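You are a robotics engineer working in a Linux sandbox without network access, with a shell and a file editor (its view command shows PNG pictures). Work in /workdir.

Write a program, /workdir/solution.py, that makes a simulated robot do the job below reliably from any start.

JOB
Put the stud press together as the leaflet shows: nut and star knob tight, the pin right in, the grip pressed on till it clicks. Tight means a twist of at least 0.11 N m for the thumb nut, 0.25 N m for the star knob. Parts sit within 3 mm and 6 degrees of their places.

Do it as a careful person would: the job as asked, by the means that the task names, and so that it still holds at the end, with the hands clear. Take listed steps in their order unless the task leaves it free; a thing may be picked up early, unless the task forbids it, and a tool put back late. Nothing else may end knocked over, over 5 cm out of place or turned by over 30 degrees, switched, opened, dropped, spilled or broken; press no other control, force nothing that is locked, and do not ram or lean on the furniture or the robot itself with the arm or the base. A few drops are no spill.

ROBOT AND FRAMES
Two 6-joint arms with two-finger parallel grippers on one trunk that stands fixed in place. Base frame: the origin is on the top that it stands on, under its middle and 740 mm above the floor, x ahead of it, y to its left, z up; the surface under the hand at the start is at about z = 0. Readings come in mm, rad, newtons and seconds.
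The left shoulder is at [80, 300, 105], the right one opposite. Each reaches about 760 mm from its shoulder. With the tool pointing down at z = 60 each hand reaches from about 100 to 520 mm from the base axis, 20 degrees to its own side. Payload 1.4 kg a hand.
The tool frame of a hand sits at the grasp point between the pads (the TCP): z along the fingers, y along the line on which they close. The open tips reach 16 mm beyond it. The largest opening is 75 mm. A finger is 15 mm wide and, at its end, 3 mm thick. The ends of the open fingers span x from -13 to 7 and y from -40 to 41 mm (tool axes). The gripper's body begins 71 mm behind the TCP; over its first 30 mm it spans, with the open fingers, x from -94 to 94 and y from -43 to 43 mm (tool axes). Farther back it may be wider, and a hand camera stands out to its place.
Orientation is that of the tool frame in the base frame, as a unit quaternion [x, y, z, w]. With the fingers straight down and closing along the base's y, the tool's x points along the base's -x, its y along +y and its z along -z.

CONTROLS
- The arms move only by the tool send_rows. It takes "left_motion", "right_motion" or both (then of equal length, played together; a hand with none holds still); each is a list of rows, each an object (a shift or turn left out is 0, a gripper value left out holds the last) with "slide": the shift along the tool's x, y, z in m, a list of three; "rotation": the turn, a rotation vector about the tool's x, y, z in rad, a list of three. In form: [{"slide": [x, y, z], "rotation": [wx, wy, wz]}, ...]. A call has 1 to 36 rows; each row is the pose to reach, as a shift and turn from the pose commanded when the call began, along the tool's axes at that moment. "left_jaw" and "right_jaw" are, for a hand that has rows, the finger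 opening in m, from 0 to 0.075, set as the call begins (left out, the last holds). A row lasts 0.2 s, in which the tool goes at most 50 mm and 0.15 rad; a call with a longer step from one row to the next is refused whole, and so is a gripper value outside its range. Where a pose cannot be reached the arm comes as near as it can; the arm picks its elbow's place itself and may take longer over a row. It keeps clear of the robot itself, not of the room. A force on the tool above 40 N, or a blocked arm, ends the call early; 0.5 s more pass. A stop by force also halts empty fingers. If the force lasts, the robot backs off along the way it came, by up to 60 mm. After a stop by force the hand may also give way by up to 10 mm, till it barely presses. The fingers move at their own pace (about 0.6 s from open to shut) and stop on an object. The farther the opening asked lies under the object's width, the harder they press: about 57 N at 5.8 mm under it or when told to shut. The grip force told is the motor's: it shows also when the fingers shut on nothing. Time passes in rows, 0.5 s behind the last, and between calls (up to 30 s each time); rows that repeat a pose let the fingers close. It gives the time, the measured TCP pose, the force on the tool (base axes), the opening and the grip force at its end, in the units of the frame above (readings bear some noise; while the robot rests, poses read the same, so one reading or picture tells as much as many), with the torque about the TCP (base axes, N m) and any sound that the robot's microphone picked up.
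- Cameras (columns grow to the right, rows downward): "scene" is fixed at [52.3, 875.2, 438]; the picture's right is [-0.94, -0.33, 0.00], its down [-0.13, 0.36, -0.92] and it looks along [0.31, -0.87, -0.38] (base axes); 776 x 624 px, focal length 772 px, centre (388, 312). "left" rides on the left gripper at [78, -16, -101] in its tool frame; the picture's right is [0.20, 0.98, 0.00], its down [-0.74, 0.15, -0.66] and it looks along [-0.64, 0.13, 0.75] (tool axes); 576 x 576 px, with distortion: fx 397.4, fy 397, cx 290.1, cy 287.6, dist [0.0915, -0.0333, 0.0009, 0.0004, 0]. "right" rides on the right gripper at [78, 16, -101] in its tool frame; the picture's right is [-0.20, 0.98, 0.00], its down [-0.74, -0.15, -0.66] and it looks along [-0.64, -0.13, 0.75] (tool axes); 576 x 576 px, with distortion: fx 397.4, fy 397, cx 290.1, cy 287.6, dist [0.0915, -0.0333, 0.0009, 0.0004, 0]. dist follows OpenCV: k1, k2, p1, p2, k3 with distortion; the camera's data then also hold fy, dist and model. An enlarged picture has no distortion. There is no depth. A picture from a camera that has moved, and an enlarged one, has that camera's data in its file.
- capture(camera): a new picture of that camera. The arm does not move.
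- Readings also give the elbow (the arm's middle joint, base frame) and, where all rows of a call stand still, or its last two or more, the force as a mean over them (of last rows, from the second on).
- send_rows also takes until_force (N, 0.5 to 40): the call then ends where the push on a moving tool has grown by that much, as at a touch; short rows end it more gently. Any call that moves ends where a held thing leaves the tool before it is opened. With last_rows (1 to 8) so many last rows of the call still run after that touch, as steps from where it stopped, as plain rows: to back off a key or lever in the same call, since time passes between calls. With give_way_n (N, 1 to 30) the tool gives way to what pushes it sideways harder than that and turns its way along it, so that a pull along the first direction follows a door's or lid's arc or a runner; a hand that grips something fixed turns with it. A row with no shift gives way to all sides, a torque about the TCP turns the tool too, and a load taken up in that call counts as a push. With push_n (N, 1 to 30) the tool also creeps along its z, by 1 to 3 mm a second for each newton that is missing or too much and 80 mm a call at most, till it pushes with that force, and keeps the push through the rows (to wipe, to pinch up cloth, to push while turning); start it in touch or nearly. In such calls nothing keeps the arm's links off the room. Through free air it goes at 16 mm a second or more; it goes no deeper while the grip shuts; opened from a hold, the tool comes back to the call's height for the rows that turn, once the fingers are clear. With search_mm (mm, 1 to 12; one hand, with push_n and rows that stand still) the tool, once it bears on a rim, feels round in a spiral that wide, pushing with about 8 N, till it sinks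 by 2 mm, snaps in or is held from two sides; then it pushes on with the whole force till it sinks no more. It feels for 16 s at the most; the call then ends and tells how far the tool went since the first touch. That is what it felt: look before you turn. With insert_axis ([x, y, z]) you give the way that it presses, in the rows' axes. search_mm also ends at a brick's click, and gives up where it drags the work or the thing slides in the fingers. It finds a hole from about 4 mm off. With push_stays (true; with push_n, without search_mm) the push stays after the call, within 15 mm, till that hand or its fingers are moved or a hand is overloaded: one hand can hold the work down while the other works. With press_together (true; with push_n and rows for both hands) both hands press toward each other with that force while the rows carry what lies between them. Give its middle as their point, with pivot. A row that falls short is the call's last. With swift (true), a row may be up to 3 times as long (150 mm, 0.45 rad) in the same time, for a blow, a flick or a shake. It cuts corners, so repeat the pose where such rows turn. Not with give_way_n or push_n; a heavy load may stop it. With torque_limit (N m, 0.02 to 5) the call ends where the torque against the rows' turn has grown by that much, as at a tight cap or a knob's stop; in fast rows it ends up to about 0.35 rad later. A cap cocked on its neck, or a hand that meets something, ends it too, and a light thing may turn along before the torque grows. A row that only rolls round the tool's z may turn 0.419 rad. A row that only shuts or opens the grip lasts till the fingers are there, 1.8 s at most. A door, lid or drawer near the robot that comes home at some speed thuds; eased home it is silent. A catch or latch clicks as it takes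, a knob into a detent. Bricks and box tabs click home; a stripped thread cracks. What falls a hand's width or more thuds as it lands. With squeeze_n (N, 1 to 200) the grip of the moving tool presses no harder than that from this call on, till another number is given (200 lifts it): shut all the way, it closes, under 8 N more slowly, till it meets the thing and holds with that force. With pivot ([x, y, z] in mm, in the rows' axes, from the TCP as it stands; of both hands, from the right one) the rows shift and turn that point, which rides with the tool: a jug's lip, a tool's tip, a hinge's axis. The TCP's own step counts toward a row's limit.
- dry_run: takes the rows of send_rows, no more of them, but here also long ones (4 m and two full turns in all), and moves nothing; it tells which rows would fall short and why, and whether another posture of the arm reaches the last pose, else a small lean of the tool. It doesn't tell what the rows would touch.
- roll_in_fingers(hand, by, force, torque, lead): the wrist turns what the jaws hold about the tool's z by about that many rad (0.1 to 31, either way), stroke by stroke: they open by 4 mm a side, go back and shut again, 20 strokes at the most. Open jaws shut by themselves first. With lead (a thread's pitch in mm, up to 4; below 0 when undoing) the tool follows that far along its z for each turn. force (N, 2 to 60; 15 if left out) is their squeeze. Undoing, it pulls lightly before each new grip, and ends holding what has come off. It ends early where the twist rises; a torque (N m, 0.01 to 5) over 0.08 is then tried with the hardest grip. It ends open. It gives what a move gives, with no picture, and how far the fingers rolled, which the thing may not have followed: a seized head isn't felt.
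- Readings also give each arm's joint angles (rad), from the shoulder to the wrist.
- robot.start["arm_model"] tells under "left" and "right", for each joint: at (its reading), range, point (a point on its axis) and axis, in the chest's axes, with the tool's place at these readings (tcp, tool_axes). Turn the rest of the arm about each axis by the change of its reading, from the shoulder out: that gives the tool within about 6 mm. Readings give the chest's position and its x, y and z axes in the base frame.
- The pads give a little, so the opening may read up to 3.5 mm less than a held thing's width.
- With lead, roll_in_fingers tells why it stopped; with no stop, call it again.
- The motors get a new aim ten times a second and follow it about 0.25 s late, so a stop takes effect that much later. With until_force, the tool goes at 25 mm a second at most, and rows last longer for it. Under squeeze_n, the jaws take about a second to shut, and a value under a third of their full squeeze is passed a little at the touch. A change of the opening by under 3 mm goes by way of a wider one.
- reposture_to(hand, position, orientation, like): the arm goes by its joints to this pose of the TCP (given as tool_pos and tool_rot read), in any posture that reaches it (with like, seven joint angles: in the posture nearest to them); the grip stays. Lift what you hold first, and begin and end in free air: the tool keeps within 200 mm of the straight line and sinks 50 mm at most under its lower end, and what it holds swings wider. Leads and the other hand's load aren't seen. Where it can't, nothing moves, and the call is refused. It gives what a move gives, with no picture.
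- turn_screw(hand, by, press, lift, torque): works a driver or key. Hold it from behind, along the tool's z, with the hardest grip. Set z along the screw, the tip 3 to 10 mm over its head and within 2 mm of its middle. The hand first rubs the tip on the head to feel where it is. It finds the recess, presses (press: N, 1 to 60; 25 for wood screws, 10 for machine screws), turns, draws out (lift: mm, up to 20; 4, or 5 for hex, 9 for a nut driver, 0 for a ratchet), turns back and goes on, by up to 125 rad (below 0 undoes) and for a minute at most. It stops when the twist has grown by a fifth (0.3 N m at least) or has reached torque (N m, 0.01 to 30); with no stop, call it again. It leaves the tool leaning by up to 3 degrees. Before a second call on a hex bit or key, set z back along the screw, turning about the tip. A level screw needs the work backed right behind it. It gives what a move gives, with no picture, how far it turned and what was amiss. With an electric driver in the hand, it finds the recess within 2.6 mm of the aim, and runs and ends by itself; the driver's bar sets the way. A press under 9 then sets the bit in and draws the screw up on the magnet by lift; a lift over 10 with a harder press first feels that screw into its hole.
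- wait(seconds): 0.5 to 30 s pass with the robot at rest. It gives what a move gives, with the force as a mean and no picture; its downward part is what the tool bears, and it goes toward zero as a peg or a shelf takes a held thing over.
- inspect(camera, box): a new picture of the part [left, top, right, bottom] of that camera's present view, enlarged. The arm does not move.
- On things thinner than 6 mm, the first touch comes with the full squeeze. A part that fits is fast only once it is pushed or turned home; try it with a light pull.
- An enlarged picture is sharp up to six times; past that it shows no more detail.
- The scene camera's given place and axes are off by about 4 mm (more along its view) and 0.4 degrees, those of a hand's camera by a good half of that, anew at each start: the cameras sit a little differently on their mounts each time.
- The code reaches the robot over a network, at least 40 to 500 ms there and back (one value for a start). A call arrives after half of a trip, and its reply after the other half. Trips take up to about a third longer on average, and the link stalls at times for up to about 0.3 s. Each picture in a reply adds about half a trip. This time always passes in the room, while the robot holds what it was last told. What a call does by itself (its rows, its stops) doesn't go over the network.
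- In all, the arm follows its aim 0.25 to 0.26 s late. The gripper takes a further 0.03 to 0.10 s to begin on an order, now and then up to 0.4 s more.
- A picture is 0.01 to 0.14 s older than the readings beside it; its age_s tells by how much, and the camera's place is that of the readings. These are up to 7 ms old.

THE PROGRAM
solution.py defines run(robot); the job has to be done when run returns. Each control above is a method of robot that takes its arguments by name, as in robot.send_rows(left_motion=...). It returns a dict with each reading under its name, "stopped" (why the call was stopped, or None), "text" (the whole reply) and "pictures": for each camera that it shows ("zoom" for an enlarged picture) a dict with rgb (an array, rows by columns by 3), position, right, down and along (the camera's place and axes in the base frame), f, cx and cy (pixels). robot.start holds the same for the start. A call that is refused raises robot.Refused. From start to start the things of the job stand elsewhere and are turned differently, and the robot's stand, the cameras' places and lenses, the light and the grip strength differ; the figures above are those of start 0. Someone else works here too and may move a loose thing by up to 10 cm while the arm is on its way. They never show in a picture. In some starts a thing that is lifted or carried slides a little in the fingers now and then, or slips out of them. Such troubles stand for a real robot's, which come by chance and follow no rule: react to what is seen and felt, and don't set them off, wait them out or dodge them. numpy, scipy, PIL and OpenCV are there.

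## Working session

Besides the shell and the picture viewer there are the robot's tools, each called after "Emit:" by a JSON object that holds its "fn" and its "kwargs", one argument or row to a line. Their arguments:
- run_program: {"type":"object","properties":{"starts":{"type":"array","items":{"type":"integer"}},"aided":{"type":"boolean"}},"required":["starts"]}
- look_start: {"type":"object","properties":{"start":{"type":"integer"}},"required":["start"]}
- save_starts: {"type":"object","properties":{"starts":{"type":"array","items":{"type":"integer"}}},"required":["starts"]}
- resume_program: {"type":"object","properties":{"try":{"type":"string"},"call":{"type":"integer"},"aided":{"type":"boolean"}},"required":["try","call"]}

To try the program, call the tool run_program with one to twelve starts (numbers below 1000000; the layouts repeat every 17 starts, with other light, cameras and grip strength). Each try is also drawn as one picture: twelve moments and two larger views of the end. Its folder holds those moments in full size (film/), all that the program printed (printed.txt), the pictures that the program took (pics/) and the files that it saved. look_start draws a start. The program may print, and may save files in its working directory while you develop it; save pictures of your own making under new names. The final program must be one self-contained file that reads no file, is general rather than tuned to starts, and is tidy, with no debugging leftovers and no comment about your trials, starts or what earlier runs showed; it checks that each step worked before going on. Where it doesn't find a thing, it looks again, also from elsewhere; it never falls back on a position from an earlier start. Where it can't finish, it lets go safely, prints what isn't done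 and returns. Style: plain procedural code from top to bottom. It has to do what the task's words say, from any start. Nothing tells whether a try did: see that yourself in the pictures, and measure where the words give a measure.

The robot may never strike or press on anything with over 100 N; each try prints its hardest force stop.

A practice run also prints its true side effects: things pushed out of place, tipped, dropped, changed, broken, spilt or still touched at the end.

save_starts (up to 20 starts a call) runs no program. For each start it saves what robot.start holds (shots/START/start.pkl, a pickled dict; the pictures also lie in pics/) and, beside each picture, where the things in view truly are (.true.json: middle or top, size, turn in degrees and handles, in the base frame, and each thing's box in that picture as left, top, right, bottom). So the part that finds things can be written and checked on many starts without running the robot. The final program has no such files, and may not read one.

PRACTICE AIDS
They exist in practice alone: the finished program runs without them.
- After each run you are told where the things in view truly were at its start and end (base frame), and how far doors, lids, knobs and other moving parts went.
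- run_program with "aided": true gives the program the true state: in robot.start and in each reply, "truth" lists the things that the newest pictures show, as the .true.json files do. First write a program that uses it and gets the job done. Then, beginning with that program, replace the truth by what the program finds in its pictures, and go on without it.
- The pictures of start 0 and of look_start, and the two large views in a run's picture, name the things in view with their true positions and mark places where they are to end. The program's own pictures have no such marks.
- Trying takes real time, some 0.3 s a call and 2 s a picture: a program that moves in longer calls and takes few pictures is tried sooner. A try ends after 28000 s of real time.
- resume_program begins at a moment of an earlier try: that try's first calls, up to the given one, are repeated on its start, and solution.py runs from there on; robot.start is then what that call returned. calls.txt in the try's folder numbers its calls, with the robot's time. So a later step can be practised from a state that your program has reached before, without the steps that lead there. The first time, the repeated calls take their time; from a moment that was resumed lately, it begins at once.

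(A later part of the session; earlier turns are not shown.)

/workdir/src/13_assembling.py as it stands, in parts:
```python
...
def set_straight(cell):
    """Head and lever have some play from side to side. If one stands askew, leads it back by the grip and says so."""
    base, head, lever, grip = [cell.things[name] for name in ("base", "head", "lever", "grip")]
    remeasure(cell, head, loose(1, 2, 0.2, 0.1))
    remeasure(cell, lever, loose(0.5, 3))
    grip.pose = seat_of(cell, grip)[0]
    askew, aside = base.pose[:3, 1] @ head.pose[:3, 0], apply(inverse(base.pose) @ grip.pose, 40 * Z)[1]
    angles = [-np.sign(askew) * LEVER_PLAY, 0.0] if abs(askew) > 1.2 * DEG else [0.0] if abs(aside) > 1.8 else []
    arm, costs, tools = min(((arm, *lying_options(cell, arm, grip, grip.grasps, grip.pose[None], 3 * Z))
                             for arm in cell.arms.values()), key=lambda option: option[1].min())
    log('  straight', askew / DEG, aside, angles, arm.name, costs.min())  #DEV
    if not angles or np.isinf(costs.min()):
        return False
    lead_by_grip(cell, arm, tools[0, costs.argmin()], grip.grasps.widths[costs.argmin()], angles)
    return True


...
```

```bash
cd /workdir && sed -i 's/abs(aside) > 1.8 else/abs(aside) > 1.4 else/' src/13_assembling.py && X='settle\|anchor' W=150 w/L 025_start73 'SNAP before spring' 'SNAP before lever' | cut -c1-150; grep -a -n -B3 'TROUBLE' runs/025_start73/log.txt runs/025_start74/log.txt | cut -c1-170
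```

```text
[910] SNAP before spring call 508 t 1257.60 cpu 99.28
[919] close spring 2 match 0.85 0.00 [0.01 -0.2 0.78 -0.03 -0.02 138.12] [435.88 163.78 -0.16]
[920] plan spring 1.75 pick_up right 0
[931] hover spring right match 0.93 362.21 [-1.15 -0.46 -0. 0. -0. 0.44]
[936] shut 17.10 of 18.40 58.10 [-0.22 0.36 0. 0.2 -0.22 0.16]
[941] grasp spring 1 match 0.95 [-0.42 -0.21 1.09 0.01 0.19 -0.] gap 17.10
[941] plan spring -0.20 None right 0
[942] SNAP held spring call 529 t 1302.20 cpu 105.02
[962] grasp spring 2 match 0.82 [-0.08 -0.14 0.12 -0.11 -0.1 0.09] gap 17.10
[963] SNAP hover spring call 537 t 1323.30 cpu 108.99
[968] grasp spring 2 match 0.79 [-0.82 -0.27 0.29 0.14 0.29 -0.16] gap 17.10
[968] line [-0.56 0.73 1.02 0.32 -0.03 -0.02]
[976] grasp spring 2 match 0.81 [0.32 -0.29 -0.71 0.05 0.09 -0.05] gap 17.10
[976] line [0.39 0.69 -0.52 0.02 -0.03 -0.05]
[979] feed 0 -0.59 [1.45 0.28 -0.59 0.03 -0.26 0.11] [1.87 0.15 0.98]
[986] seated spring match 0.79 [-0.55 2.21 0.54] [1.99 0.96 -0.56 0.19 -0.52 7.64]
[988] SNAP before ram call 550 t 1344.00 cpu 113.71
[999] close ram 2 match 0.73 0.00 [0.35 -0.55 0.17 -0.05 0.08 168.81] [351.22 229.13 4.31]
[1001] plan ram 1.74 pick_up right 0
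[1006] hover ram right match 0.78 220.78 [-1.67 -2.21 -0.01 0. 0. -0.81]
[1009] shut 21.70 of 22.80 57.80 [-0.18 0.51 0.48 0.08 0.01 -0.2]
[1013] grasp ram 1 match 0.82 [1.75 -0.55 0.29 0.05 2.2 -0.04] gap 21.70
[1013] plan ram 0.64 None right 0
[1014] SNAP held ram call 569 t 1388.50 cpu 118.55
[1024] grasp ram 2 match 0.72 [-3.01 -0.46 2.44 0.21 -2.17 -0.16] gap 21.70
[1025] SNAP hover ram call 577 t 1404.80 cpu 120.31
[1029] seated spring match 0.81 [-0.61 2.63 0.31] [2.58 0.51 -0.61 -0.05 -0.3 28.61]
[1029] TROUBLE the spring does not sit right
[1030] SNAP before spring call 581 t 1408.50 cpu 121.62
[1046] close spring 2 match 0.88 0.00 [-0.58 0.54 -0.33 -0. 0. -4.4] [347.16 -50.49 145.08]
[1048] SNAP before ram call 588 t 1426.80 cpu 125.42
[1048] plan ram 1.27 None right 0
[1049] SNAP held ram call 589 t 1428.40 cpu 126.00
[1061] grasp ram 2 match 0.75 [-0.36 0.1 0.47 -0.07 -0.2 0.01] gap 21.70
[1062] SNAP hover ram call 597 t 1446.50 cpu 127.20
[1065] seated spring match 0.82 [-0.83 2.61 0.26] [2.55 0.55 -0.83 -0.02 -0.25 4.16]
[1065] TROUBLE the spring does not sit right
[1080] grasp ram 1 match 0.63 [2.17 0.12 -1.62 -0.06 1.83 0.06] gap 21.70
[1087] SNAP before spring call 615 t 1480.70 cpu 132.00
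[1094] close spring 2 match 0.88 0.00 [-1.52 0.31 0.28 0.01 0.01 -2.29] [346.19 -50.68 145.47]
[1095] SNAP before ram call 620 t 1493.50 cpu 134.93
[1103] close ram 2 match 0.18 0.00 [47.93 -75.74 3.53 -0. 0. 179.44] [205.75 -48.18 8.76]
[1316] hunt ram (0.6, 339, -218, 23, 0.1) (0.6, 338, -214, 23, 0.1) (0.57, 337, -207, 23, 0.1)
[1334] close ram 2 match 0.33 0.00 [-3.61 7.74 6.82 -5.74 6.04 1.12] [346.85 -271. 21.16]
[1368] hunt ram (0.55, 188, -20, 9, 0.1) (0.55, 617, 527, 8, 0.1) (0.53, 189, -21, 8, 0.1)
[1368] hunt lever (1.02, 344, -229, 16, -0.0)
[1369] hunt grip (1.08, 402, -214, 22, -0.0) (1.04, 402, -214, 23, -0.0)
[1393] close ram 2 match 0.68 0.00 [-0.21 0.54 1.2 -0.01 -0. -0.06] [157.06 33.58 6.92]
[1394] plan ram 2.35 pick_up right 0
[1403] hover ram right match 0.56 241.42 [1.58 0.46 0. -0. -0. 0.2]
[1407] shut 21.70 of 22.80 57.40 [0.09 0.53 0.86 0.2 0.06 0.24]
[1412] grasp ram 1 match 0.46 [-5. 0.13 6.61 0.01 -3.17 -0.02] gap 21.70
[1412] plan ram 0.30 None right 0
[1413] SNAP held ram call 725 t 1782.70 cpu 227.07
[1428] grasp ram 2 match 0.52 [2.39 -2.67 -3.19 0.64 1.22 -1.04] gap 21.70
[1430] SNAP hover ram call 733 t 1802.00 cpu 229.81
[1434] seated spring match 0.81 [0.01 2.08 0.4] [1.16 1.73 0.01 -0.22 -0.31 11.23]
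[1441] grasp ram 2 match 0.78 [1.79 -0.31 -1.85 -0.13 1.92 0.22] gap 21.70
[1441] line [1.96 3.14 1.37 1.61 -1.8 0.01]
[1445] grasp ram 2 match 0.79 [0.14 0.24 -0.1 0.02 -0.04 -0.02] gap 21.70
[1445] line [-0.2 -0.37 0.41 -0.17 0.33 -0.18]
[1447] feed 0 96.13 [1.99 0.69 96.13 -0.13 0.27 0.18] [0.57 0.46 -0.17]
[1448] feed 0 88.39 [0.83 0.32 88.39 -0.14 0.27 0.18] [1.58 0.43 0.47]
[1450] feed 0 80.56 [0.1 -0.16 80.56 -0.14 0.27 0.21] [1.28 0.42 -0.18]
[1451] feed 0 72.82 [-0.74 -0.58 72.83 -0.11 0.35 0.18] [0.6 0.53 0.12]
[1452] feed 0 65.81 [-0.05 -0.42 65.81 0. 0.12 0.04] [1.22 0.49 0.24]
[1453] feed 0 58.78 [-0.15 -0.36 58.78 -0.1 0.18 0.15] [0.93 0.38 0.17]
[1454] feed 0 51.15 [-0.28 -0.3 51.15 -0.14 0.28 0.22] [1.02 0.19 -0.34]
[1456] feed 0 44.85 [-0.32 -0.49 44.85 -0.05 0.21 0.06] [1.16 0.35 -0.12]
[1457] feed 0 37.12 [-0.11 -0.4 37.12 -0.17 0.33 0.13] [1.12 0.49 -0.13]
[1458] feed 0 30.13 [0. -0.5 30.13 -0. 0.12 0.04] [0.54 0.54 -0.02]
[1459] feed 0 24.53 [-0.04 -0.43 24.53 0.02 0.07 0.08] [0.73 0.41 0.02]
[1461] feed 0 18.42 [0.19 -0.92 18.42 -0.09 0.08 -0.01] [0.54 0.25 -0.02]
[1462] feed 0 12.82 [-0.09 -0.44 12.82 -0.01 0.12 0.09] [0.4 0.37 -0.43]
[1463] feed 0 5.81 [-0.31 -0.07 5.81 -0.01 0.12 0.04] [0.87 -0.09 -0.58]
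[1464] feed 0 1.13 [-0.05 0.21 1.13 0.06 -0.02 0.13] [0.38 0.21 -0.04]
[1465] feed 0 1.03 [-0.05 0.21 1.03 0.06 -0.02 0.13] [0.11 0.1 -0.41]
[1465] feed 0 1.03 [-0.07 0.19 1.03 0.01 -0.04 0.23] [-0.03 -0.11 -0.57]
[1466] feed 1.50 -1.67 [-0.21 -0.06 -1.67 0.06 -0.02 0.08] [0.25 -0.45 0.94]
[1472] seated spring match 0.81 [-0.77 0.49 0.27] [0.25 -0.42 -0.77 0.28 -0.08 7.73]
[1480] seated ram match 0.83 [-0.38 1.98 0.84] [1.47 -1.33 -0.39 -0.4 -0.74 2.94]
[1482] SNAP before lever call 767 t 1852.70 cpu 237.59
runs/025_start73/log.txt-409-[1028]    anchor left 0.77 368.27 [-0.36 -0.15  0.04]
runs/025_start73/log.txt-410-[1029]   seated spring match 0.81 [-0.61  2.63  0.31] [ 2.58  0.51 -0.61 -0.05 -0.3  28.61]
runs/025_start73/log.txt-411-[1029]       pic 66
runs/025_start73/log.txt:412:[1029] TROUBLE the spring does not sit right
--
runs/025_start73/log.txt-425-[1064]    anchor left 0.80 444.43 [-0.13  0.05  0.29]
runs/025_start73/log.txt-426-[1065]   seated spring match 0.82 [-0.83  2.61  0.26] [ 2.55  0.55 -0.83 -0.02 -0.25  4.16]
runs/025_start73/log.txt-427-[1065]       pic 69
runs/025_start73/log.txt:428:[1065] TROUBLE the spring does not sit right
--
runs/025_start74/log.txt-410-[1074]    anchor left 0.81 316.07 [0.73 0.89 1.73]
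runs/025_start74/log.txt-411-[1074]   seated spring match 0.74 [-0.49  4.    0.34] [ 2.61  3.03 -0.5  -0.2  -0.25 34.92]
runs/025_start74/log.txt-412-[1074]       pic 64
runs/025_start74/log.txt:413:[1075] TROUBLE the spring does not sit right
```

```bash
cd /workdir && X='settle' W=150 w/L 025_start74 'SNAP hover spring' 'SNAP before ram' | head -60; X='settle\|anchor' W=150 w/L 025_start75 'SNAP before guide' 'SNAP before nut' | head -150
```

```text
[1036] SNAP hover spring call 558 t 1392.50 cpu 131.10
[1040] anchor right 0.79 347.89 [0.13 -0.22 1.09]
[1040] anchor left 0.80 292.79 [0.43 0.55 1.65]
[1040] grasp spring 2 match 0.77 [1.08 1.1 0.51 -0.23 0.38 0.16] gap 17.20
[1040] line [2.37 1.06 -0.63 0.42 -0.42 -0.06]
[1045] anchor right 0.81 347.04 [-0.1 0.05 0.98]
[1046] anchor left 0.80 317.49 [0.45 0.59 1.65]
[1046] grasp spring 2 match 0.79 [-0.04 -0.01 -0.19 -0.17 -0.62 0.09] gap 17.20
[1046] line [-0.53 -0.67 0.32 -0.64 0.32 0.09]
[1051] anchor right 0.81 340.00 [0.49 -0.42 1.07]
[1051] anchor left 0.80 315.11 [0.54 0.68 1.68]
[1052] grasp spring 2 match 0.77 [-0.18 0.77 0.36 -0.1 -0.05 0.01] gap 17.20
[1052] line [-0.67 -0.95 0.69 -0.17 -0.15 -0.11]
[1058] anchor right 0.81 353.50 [0.72 -0.53 1.11]
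[1059] anchor left 0.80 321.72 [0.54 0.67 1.69]
[1059] grasp spring 2 match 0.79 [0.14 0.16 -0.15 -0.02 0.14 -0.09] gap 17.20
[1060] line [-0.84 -0.32 -0.49 0.03 -0.22 -0.13]
[1064] anchor right 0.80 353.97 [-0.15 -0.07 0.88]
[1065] anchor left 0.81 286.45 [0.65 0.88 1.72]
[1065] grasp spring 2 match 0.77 [-0.2 -0.89 -0.03 -0.05 0.14 0.] gap 17.20
[1065] line [0.16 0.3 0.68 0.1 -0.05 0.25]
[1068] feed 0 -0.41 [0.3 0.36 -0.41 0.23 -0.35 -0.2] [1.53 0.26 1.36]
[1073] anchor right 0.84 363.06 [-0.14 -0. 1.29]
[1074] anchor left 0.81 316.07 [0.73 0.89 1.73]
[1074] seated spring match 0.74 [-0.49 4. 0.34] [2.61 3.03 -0.5 -0.2 -0.25 34.92]
[1075] TROUBLE the spring does not sit right
[1078] SNAP before spring call 584 t 1430.40 cpu 139.09
[1089] close spring 2 match 0.87 0.00 [-0.63 0.24 1.55 0.03 0. -6.95] [243.7 -99.2 146.48]
[1090] plan spring 1.51 pick_up right 0
[1094] hover spring right match 0.91 383.84 [0.6 -1.8 -0.01 0. 0. 0.3]
[1098] shut 17.20 of 18.40 57.00 [-0.49 0.22 0.13 -0.09 -0.06 0.08]
[1101] grasp spring 1 match 0.96 [-0.27 -0.12 1.23 -0. -0.02 0.01] gap 17.20
[1101] plan spring -0.48 None right 0
[1102] SNAP held spring call 603 t 1469.70 cpu 143.99
[1108] grasp spring 2 match 0.83 [0.61 0.12 -0.93 -0.12 0. 0.07] gap 17.20
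[1109] SNAP hover spring call 609 t 1478.40 cpu 144.80
[1112] anchor right 0.86 261.72 [0.31 -0.02 -0.11]
[1113] anchor left 0.78 293.01 [0.24 0.43 1.88]
[1113] grasp spring 2 match 0.77 [-1.31 0.21 1.89 -0.16 0.42 0.07] gap 17.20
[1113] line [-0.26 -1.71 -0.06 0.49 -0.23 -0.17]
[1119] anchor right 0.86 267.14 [0.13 0.11 0.12]
[1120] anchor left 0.79 291.07 [0.24 0.45 1.81]
[1120] grasp spring 2 match 0.77 [0.39 -0.2 -0.06 0.04 0.07 -0.04] gap 17.20
[1120] line [0.45 0.58 -0.14 0.24 0.12 0.08]
[1122] feed 0 -0.22 [-0.82 -0.01 -0.22 0.28 -0.16 0.06] [0.88 0.18 0.64]
[1127] anchor right 0.85 457.13 [0. 0.37 1.02]
[1128] anchor left 0.78 316.20 [0.04 -0.02 1.78]
[1128] seated spring match 0.77 [-0.56 1.52 0.39] [-0.94 -1.19 -0.56 0.21 -0.33 3.12]
[1129] SNAP before ram call 622 t 1498.00 cpu 149.12
[310] SNAP before guide call 131 t 332.40 cpu 63.02
[319] close guide 2 match 0.84 0.00 [-0.32 -0.06 -0.19 0. -0.01 0.09] [449.58 62.96 -0.86]
[319] plan guide 3.40 pick_up right 0
[325] hover guide right match 0.79 203.55 [0.82 2.58 0.01 0. 0. -0.31]
[328] shut 51.10 of 52 54.50 [-0.61 -0.96 -1.83 -0.26 0.16 -0.12]
[331] grasp guide 1 match 0.92 [-2.33 -0.04 -0.98 0.06 -0.74 -0.09] gap 51.10
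[332] plan guide 0.27 None right 0
[332] SNAP held guide call 153 t 380.40 cpu 64.80
[352] grasp guide 2 match 0.79 [1.24 -0.86 -2.54 -0.07 -1.68 0.05] gap 51.00
[353] SNAP hover guide call 162 t 406.20 cpu 69.75
[357] grasp guide 2 match 0.79 [-2.06 3.6 -1.17 -0.39 2.47 0.14] gap 51.00
[357] line [3.47 -2.66 -4.12 2.05 -0.63 -0.4]
[363] grasp guide 2 match 0.70 [-0.16 1.54 0.26 -0.25 -0.15 0.05] gap 51.00
[363] line [1.7 0.21 0.94 0.22 -0.2 0.18]
[369] grasp guide 2 match 0.71 [0.14 0.72 -0.44 -0.51 -0.21 -0.53] gap 51.00
[369] line [0.62 1.04 -0.2 -0.33 -0.21 -0.82]
[375] grasp guide 2 match 0.69 [0.37 0.69 -0.52 -0.18 -0.04 0.] gap 51.00
[375] line [0.52 -0.54 -0.41 -0.06 -0.01 -0.22]
[377] feed 0 13.97 [1.89 1.63 13.97 0.49 -0.42 -0.31] [0.38 -0.15 3.66]
[381] feed 0 14.34 [3.21 4.41 14.35 0.91 -0.54 -0.17] [1.6 0.57 1.7]
[386] feed 1.50 13.55 [0.05 2.35 13.55 0.83 -0.54 0.17] [-1.02 -0.99 2.25]
[390] grasp guide 2 match 0.68 [-0.28 0.33 0.01 -0.22 -0.28 -0.23] gap 51.00
[390] line [0.02 0.54 0.58 -0. -0.06 -0.06]
[395] grasp guide 2 match 0.69 [0.03 -0.31 0.39 -0.07 -0.12 -0.19] gap 51.00
[396] line [0.47 -0.9 -0.02 -0.42 -0.1 -0.2]
[400] grasp guide 2 match 0.70 [-0.18 0.19 -0.14 -0.1 0.01 -0.15] gap 51.00
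[400] line [0.34 -0.42 -0.71 -0.13 -0.16 -0.38]
[402] feed 0 13.99 [2.27 2.58 14. 0.89 -0.77 -0.18] [1.25 0.31 3.55]
[406] feed 0 14.03 [1.02 3.16 14.04 1.06 -0.56 0.29] [0.55 0.29 1.12]
[410] feed 1.50 13.51 [0.72 2.37 13.51 0.89 -0.14 -0.03] [0.99 -0.32 3.6]
[414] grasp guide 2 match 0.82 [1.37 -6.54 2.36 0.72 -0.24 0.19] gap 51.00
[414] line [-5.86 1.16 3.56 -0.06 0.34 0.72]
[419] grasp guide 2 match 0.76 [-1.14 4.46 -1.56 -0.16 0.6 0.13] gap 51.00
[419] line [3.94 -0.64 -2.96 0.42 -0.09 -0.02]
[425] grasp guide 2 match 0.72 [0.13 1.03 -0.39 -0.3 -0.17 -0.09] gap 51.00
[425] line [0.94 -0.29 -0.23 -0.22 0.09 -0.28]
[430] grasp guide 2 match 0.70 [-0.1 1.05 -0.46 -0.2 -0.22 -0.13] gap 51.00
[430] line [0.67 -0.16 -1.02 -0.32 -0.22 -0.34]
[432] feed 0 13.90 [2.21 1.36 13.91 0.32 -0.65 -0.21] [-0.05 -1.05 2.27]
[436] feed 0 14.30 [2.41 5.18 14.31 0.67 -0.85 0.13] [0.24 0.41 1.35]
[441] feed 1.50 13.94 [1.68 4.04 13.95 0.67 -1.4 0.33] [-1.74 -1.04 2.78]
[445] grasp guide 2 match 0.70 [-0.24 0.02 0.02 -0.27 -0.29 -0.37] gap 51.00
[445] line [-0.28 0.03 -0.39 -0.17 0.26 -0.57]
[449] grasp guide 2 match 0.71 [-0.24 -0.57 0.05 -0.25 -0.32 -0.4] gap 51.00
[450] line [-0.02 -0.01 0.88 -0.33 -0.29 -0.21]
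[452] feed 0 13.69 [1.9 1.8 13.7 0.5 -0.52 0.1] [0.83 -0.27 3.66]
[456] feed 0 13.96 [2.54 5.7 13.97 1. -0.68 0.28] [-0.57 -0.27 0.53]
[460] feed 1.50 13.56 [0.98 4.35 13.56 0.56 -0.57 0.14] [0.11 0.29 3.02]
[465] grasp guide 2 match 0.73 [-0.16 -0.26 0.33 -0.06 0.04 -0.11] gap 51.00
[465] line [-0.34 -0.16 -0.11 0.13 0.23 -0.13]
[470] grasp guide 2 match 0.72 [0.41 0.27 -0.06 -0.05 0.13 -0.07] gap 51.00
[470] line [-0.1 -0.32 0.43 -0.16 -0.18 -0.32]
[472] feed 0 13.73 [0.79 0.78 13.73 0.34 -0.08 0.01] [0.02 -0.08 2.5]
[476] feed 0 13.77 [1.95 5.34 13.77 0.82 -0.57 0.19] [-0.34 0.09 1.19]
[480] feed 1.50 13.35 [-1.11 1.92 13.35 0.67 0.01 0.28] [-0.54 -0.7 3.]
[485] grasp guide 2 match 0.72 [-0.33 0.24 0.06 -0.06 -0.22 -0.07] gap 51.00
[485] line [0.96 -0.29 -1.18 -0.42 -0.28 -0.21]
[489] grasp guide 2 match 0.70 [0.36 -0.11 -0.39 -0.21 -0.18 -0.16] gap 51.00
[489] line [-0.04 1.12 1.89 0.15 -0.09 -0.03]
[493] grasp guide 2 match 0.72 [-0.2 0.31 0.06 -0.02 -0.06 -0.02] gap 51.00
[494] line [-0.3 -0.24 -0.54 0.23 0.07 0.03]
[496] feed 0 13.89 [2.37 2.96 13.9 0.8 -0.54 -0.14] [1.05 -0.31 4.33]
[500] feed 0 13.84 [2.41 5.96 13.85 1.06 -1.14 0.11] [-0.46 0.16 1.67]
[504] feed 1.50 13.56 [1.64 5.59 13.57 1.13 -0.59 0.32] [0.92 0.79 3.36]
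[504] TROUBLE the guide would not go in
[506] SNAP before guide call 237 t 597.00 cpu 89.36
[507] plan guide 5.35 None right 0
[507] SNAP held guide call 238 t 598.30 cpu 89.50
[517] grasp guide 2 match 0.79 [2.36 -3.68 1.57 0.08 -0.66 0.2] gap 51.00
[518] SNAP hover guide call 246 t 614.30 cpu 90.06
[521] grasp guide 2 match 0.78 [-2.38 2.12 -1.12 -0.08 0.65 -0.12] gap 51.00
[521] line [1.49 -0.46 -4.05 0.63 0.25 -0.28]
[526] grasp guide 2 match 0.73 [0. 1.05 -0.57 -0.04 -0.13 -0.02] gap 51.00
[526] line [0.93 -0.15 -0.68 -0.29 -0.28 0.1]
[530] grasp guide 2 match 0.72 [-0.15 -0.02 -0.08 -0.01 0.05 -0.01] gap 51.00
[530] line [0.17 -0.48 -0.47 -0.07 -0.18 -0.04]
[532] feed 0 14.16 [2.69 3.06 14.17 0.99 -0.66 -0.24] [1.05 0.09 4.38]
[536] feed 0 14.36 [3.19 5.97 14.37 0.83 -1.4 0.23] [-0.58 0.17 0.8]
[542] feed 1.50 13.82 [0.57 3.31 13.82 0.91 0.2 -0.03] [1.46 0.5 3.62]
[546] grasp guide 2 match 0.74 [0.05 -0.39 0.33 -0.1 -0.2 -0.15] gap 51.00
[546] line [-0.07 -0.51 0.21 -0.21 0.03 0.02]
[550] grasp guide 2 match 0.72 [-0.04 0.4 -0.14 -0.12 -0.17 -0.09] gap 51.00
[550] line [0.18 0.03 -0.29 -0.31 0.17 -0.16]
[553] feed 0 14.00 [2.38 1.62 14.01 0.49 -0.3 0.04] [0.96 -0.23 4.02]
[557] feed 0 13.95 [2.97 5.17 13.96 0.98 -1.17 0.4] [-1.82 -0.63 0.94]
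[562] feed 1.50 13.69 [1.34 2.32 13.7 0.88 -0.1 0.25] [0.22 -0.33 3.5]
[567] grasp guide 2 match 0.73 [0.16 -0.41 0.02 -0.03 -0.05 -0.01] gap 51.00
[567] line [-0.81 0.71 -0.09 0.06 0.05 0.03]
[571] grasp guide 2 match 0.73 [0.02 0.35 -0.07 -0.04 0.03 0.02] gap 51.00
[571] line [0.51 -0.31 -0.06 0.24 0.01 -0.18]
[574] feed 0 14.13 [2.09 2.26 14.14 0.7 -0.06 0.09] [0.34 -0.73 3.79]
[578] feed 0 14.04 [2.55 4.42 14.05 1.1 -0.35 0.27] [1.6 0.64 2.27]
[583] feed 1.50 13.72 [0.83 3.46 13.73 1.38 0.23 0.32] [1.15 0.17 4.2]
[587] grasp guide 2 match 0.73 [-0.18 -0.03 0.04 -0.12 -0.08 -0.19] gap 51.00
[587] line [-0.24 -0.13 0.85 -0.14 -0.07 -0.48]
[592] grasp guide 2 match 0.82 [1.7 -4.69 1.36 0.39 -0.44 0.3] gap 51.00
[592] line [-3.62 1.29 2.06 -0.58 -0.12 0.67]
[597] grasp guide 2 match 0.78 [-1.04 3.28 -0.95 0.01 0.66 0.01] gap 51.00
[597] line [2.36 -0.8 -1.32 0.74 0.3 0.27]
[602] grasp guide 2 match 0.76 [-0.56 0.85 -0.11 -0.01 0.19 0.01] gap 51.00
[602] line [0.71 -0.62 -1.82 0.03 -0.1 -0.02]
[606] grasp guide 2 match 0.72 [-0.17 0.56 -0.22 -0.14 -0.19 -0.05] gap 51.00
[606] line [0.88 0.19 0.55 -0.06 -0.06 -0.38]
[611] grasp guide 2 match 0.74 [0.29 -0.37 -0.04 -0.1 -0.19 -0.1] gap 51.00
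[611] line [-0.77 0.42 -0.03 -0.13 0.22 0.13]
[613] feed 0 13.66 [1.77 2.07 13.67 0.54 -0.13 -0.19] [0.59 -0.46 3.5]
[618] feed 0 14.18 [3.19 5.86 14.19 0.79 -0.88 0.03] [0.18 0.82 1.85]
[622] feed 1.50 13.69 [1.41 4.28 13.7 0.54 -0.35 0.23] [0.75 0.33 3.13]
[626] grasp guide 2 match 0.75 [0. 0.18 -0.16 -0.03 0.01 -0.02] gap 51.00
[626] line [0.84 -0.25 -1.13 0.11 -0.11 -0.11]
[630] grasp guide 2 match 0.73 [-0.44 0.33 0.39 -0.02 0.06 -0.08] gap 51.00
[631] line [-0.01 -0.37 0.46 -0.09 -0.15 -0.07]
[632] feed 0 13.68 [1.73 2.31 13.69 0.67 -0.59 0.07] [0.26 -0.43 3.51]
[637] feed 0 14.01 [2.32 4.96 14.01 1.01 -1.1 0.34] [-1.84 -0.55 0.75]
[641] feed 1.50 13.94 [2. 3.69 13.94 1.19 -0.27 0.14] [1.48 1.14 3.3]
[644] grasp guide 2 match 0.74 [0.33 -0.5 -0.15 -0.15 -0.3 -0.07] gap 51.00
[645] line [-0.08 0.51 0.37 -0.49 0.07 -0.]
[649] grasp guide 2 match 0.74 [-0.13 -0.06 0.15 0.07 0.11 0.02] gap 51.00
[649] line [-1.12 -0.21 0.51 0.51 -0.02 -0.02]
[654] grasp guide 2 match 0.74 [0.1 0.44 -0.28 -0.11 -0.14 -0.09] gap 51.00
[654] line [0. -0.14 0.07 -0.06 -0.16 -0.24]
[656] feed 0 14.08 [2.06 2.1 14.08 0.65 -0.55 0.08] [0.9 -0.1 4.42]
[660] feed 0 14.01 [3.56 4.44 14.02 1.13 -0.56 0.16] [1.54 0.35 3.]
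[664] feed 1.50 13.46 [0.76 3.8 13.46 1.15 -1.06 0.35] [-1.02 -0.54 2.6]
[664] TROUBLE the guide would not go in
[674] grasp guide 1 match 0.79 [1.67 0.01 4.3 0.01 2.58 -0.] gap 51.00
[681] SNAP before guide call 334 t 822.40 cpu 105.05
[685] close guide 2 match 0.36 0.00 [1.69 -2.11 -0.49 -0. -0. -4.78] [427.19 -221.68 3.35]
[795] hunt guide (0.68, 425, -234, 6, 1.0) (0.6, 426, -235, 3, -1.0) (0.45, 209, -283, 10, -0.0)
[806] close guide 2 match 0.70 0.00 [-0.88 -0.44 0.95 0. 0.01 -0.29] [429.49 -224.64 0.9]
[806] plan guide 1.95 pick_up right 0
[812] hover guide right match 0.81 302.26 [0.08 0.28 -0.01 -0. 0. 0.16]
[816] shut 3.10 of 4 55.50 [0.49 0.48 0.3 0.07 -0.02 0.11]
[822] grasp guide 1 match 0.89 [-0.15 -0.3 1.61 0.01 0.74 -0.02] gap 3.10
[822] plan guide 0.27 None right 0
[823] SNAP held guide call 432 t 1041.20 cpu 123.79
[833] grasp guide 2 match 0.77 [-0.09 0.03 -0.23 -0.27 0.11 -0.07] gap 3.10
[834] SNAP hover guide call 438 t 1053.40 cpu 125.90
[838] grasp guide 2 match 0.80 [0.21 -0.37 -1.89 0.44 -0.44 0.8] gap 3.10
[838] line [-1.46 0.65 -4.96 0.31 0.9 0.81]
[843] grasp guide 2 match 0.81 [0.12 0.16 0.15 0.02 0.15 -0.02] gap 3.10
[843] line [0.54 1.01 0.63 0.26 -0.35 -0.1]
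[849] grasp guide 2 match 0.80 [-0.1 0.07 -0.11 0.07 -0.01 -0.] gap 3.10
[849] line [0.11 0.75 -0.05 0.11 0.09 0.05]
[851] feed 0 7.73 [0.05 -0.33 7.73 0.12 -0.08 -0.05] [0.32 -0.06 0.19]
[852] feed 0 2.41 [0.01 0.01 2.41 0.12 -0.2 -0.05] [0.64 -0.29 3.5]
[853] feed 0 2.34 [-0.12 0.25 2.34 0.24 -0.19 0.1] [1.07 0.23 4.71]
[857] feed 0 0.14 [-1.4 1.52 0.14 0.35 -0.31 0.17] [-1.2 -0.91 0.86]
[861] seated guide match 0.81 [0.01 1.11 0.59] [-0.95 0.58 0.01 -0.08 0.57 0.17]
[862] SNAP before nut call 457 t 1087.10 cpu 129.94
```

```bash
cd /workdir && grep -a -n 'pic\|anchor\|grasp guide' runs/025_start75/log.txt | awk -F'[][]' '$2>350 && $2<422' | cut -c1-120; w/J 1 1152 025_start75:15,22
```

```text
80:[352]   grasp guide 2 match 0.79 [ 1.24 -0.86 -2.54 -0.07 -1.68  0.05] gap 51.00
81:[352]       pic 12
83:[357]    anchor right 0.64 286.67 [-0.   -1.07 -3.23]
84:[357]    anchor left 0.70 401.99 [ 0.01 -0.39 -0.77]
85:[357]   grasp guide 2 match 0.79 [-2.06  3.6  -1.17 -0.39  2.47  0.14] gap 51.00
86:[357]       pic 13
88:[362]    anchor right 0.61 261.24 [ 0.16 -0.94 -3.14]
89:[362]    anchor left 0.73 327.28 [-0.04 -0.46  0.09]
90:[363]   grasp guide 2 match 0.70 [-0.16  1.54  0.26 -0.25 -0.15  0.05] gap 51.00
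91:[363]       pic 14
93:[367]    anchor right 0.60 286.86 [-0.   -0.9  -3.21]
94:[368]    anchor left 0.72 334.35 [-0.05 -0.3   0.11]
95:[369]   grasp guide 2 match 0.71 [ 0.14  0.72 -0.44 -0.51 -0.21 -0.53] gap 51.00
96:[369]       pic 15
98:[373]    anchor right 0.57 295.70 [-0.18 -0.93 -3.23]
99:[374]    anchor left 0.71 344.31 [-0.04 -0.33  0.06]
100:[375]   grasp guide 2 match 0.69 [ 0.37  0.69 -0.52 -0.18 -0.04  0.  ] gap 51.00
101:[375]       pic 16
106:[389]    anchor right 0.61 282.34 [-0.01 -1.02 -3.28]
107:[390]    anchor left 0.71 331.91 [-0.05 -0.31  0.17]
108:[390]   grasp guide 2 match 0.68 [-0.28  0.33  0.01 -0.22 -0.28 -0.23] gap 51.00
109:[390]       pic 17
111:[394]    anchor right 0.59 282.97 [ 0.05 -0.85 -2.99]
112:[395]    anchor left 0.72 343.39 [-0.06 -0.3   0.25]
113:[395]   grasp guide 2 match 0.69 [ 0.03 -0.31  0.39 -0.07 -0.12 -0.19] gap 51.00
114:[396]       pic 18
116:[399]    anchor right 0.59 287.31 [ 0.13 -0.95 -3.21]
117:[400]    anchor left 0.70 349.89 [-0.07 -0.22  0.28]
118:[400]   grasp guide 2 match 0.70 [-0.18  0.19 -0.14 -0.1   0.01 -0.15] gap 51.00
119:[400]       pic 19
124:[413]    anchor right 0.61 274.82 [ 0.7  -0.21 -0.75]
125:[414]    anchor left 0.71 327.02 [-0.06 -0.17  0.24]
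126:[414]   grasp guide 2 match 0.82 [ 1.37 -6.54  2.36  0.72 -0.24  0.19] gap 51.00
127:[414]       pic 20
129:[418]    anchor right 0.61 315.74 [ 0.04 -0.79 -2.77]
130:[418]    anchor left 0.70 361.18 [-0.09 -0.14  0.27]
131:[419]   grasp guide 2 match 0.76 [-1.14  4.46 -1.56 -0.16  0.6   0.13] gap 51.00
132:[419]       pic 21
```

```bash
cd /workdir && w/J 1 1152 025_start75:19,20
```

```text
(no output)
```

View /workdir/w/m.png

```text
read_image /workdir/w/m.png failed: ret.returncode=1, ret.stderr=b'convert: the picture is 1152x4608 pixels; each side may be at most 4096\n'
```

```bash
cd /workdir && w/J 2 576 025_start75:19,20
```

```text
(no output)
```

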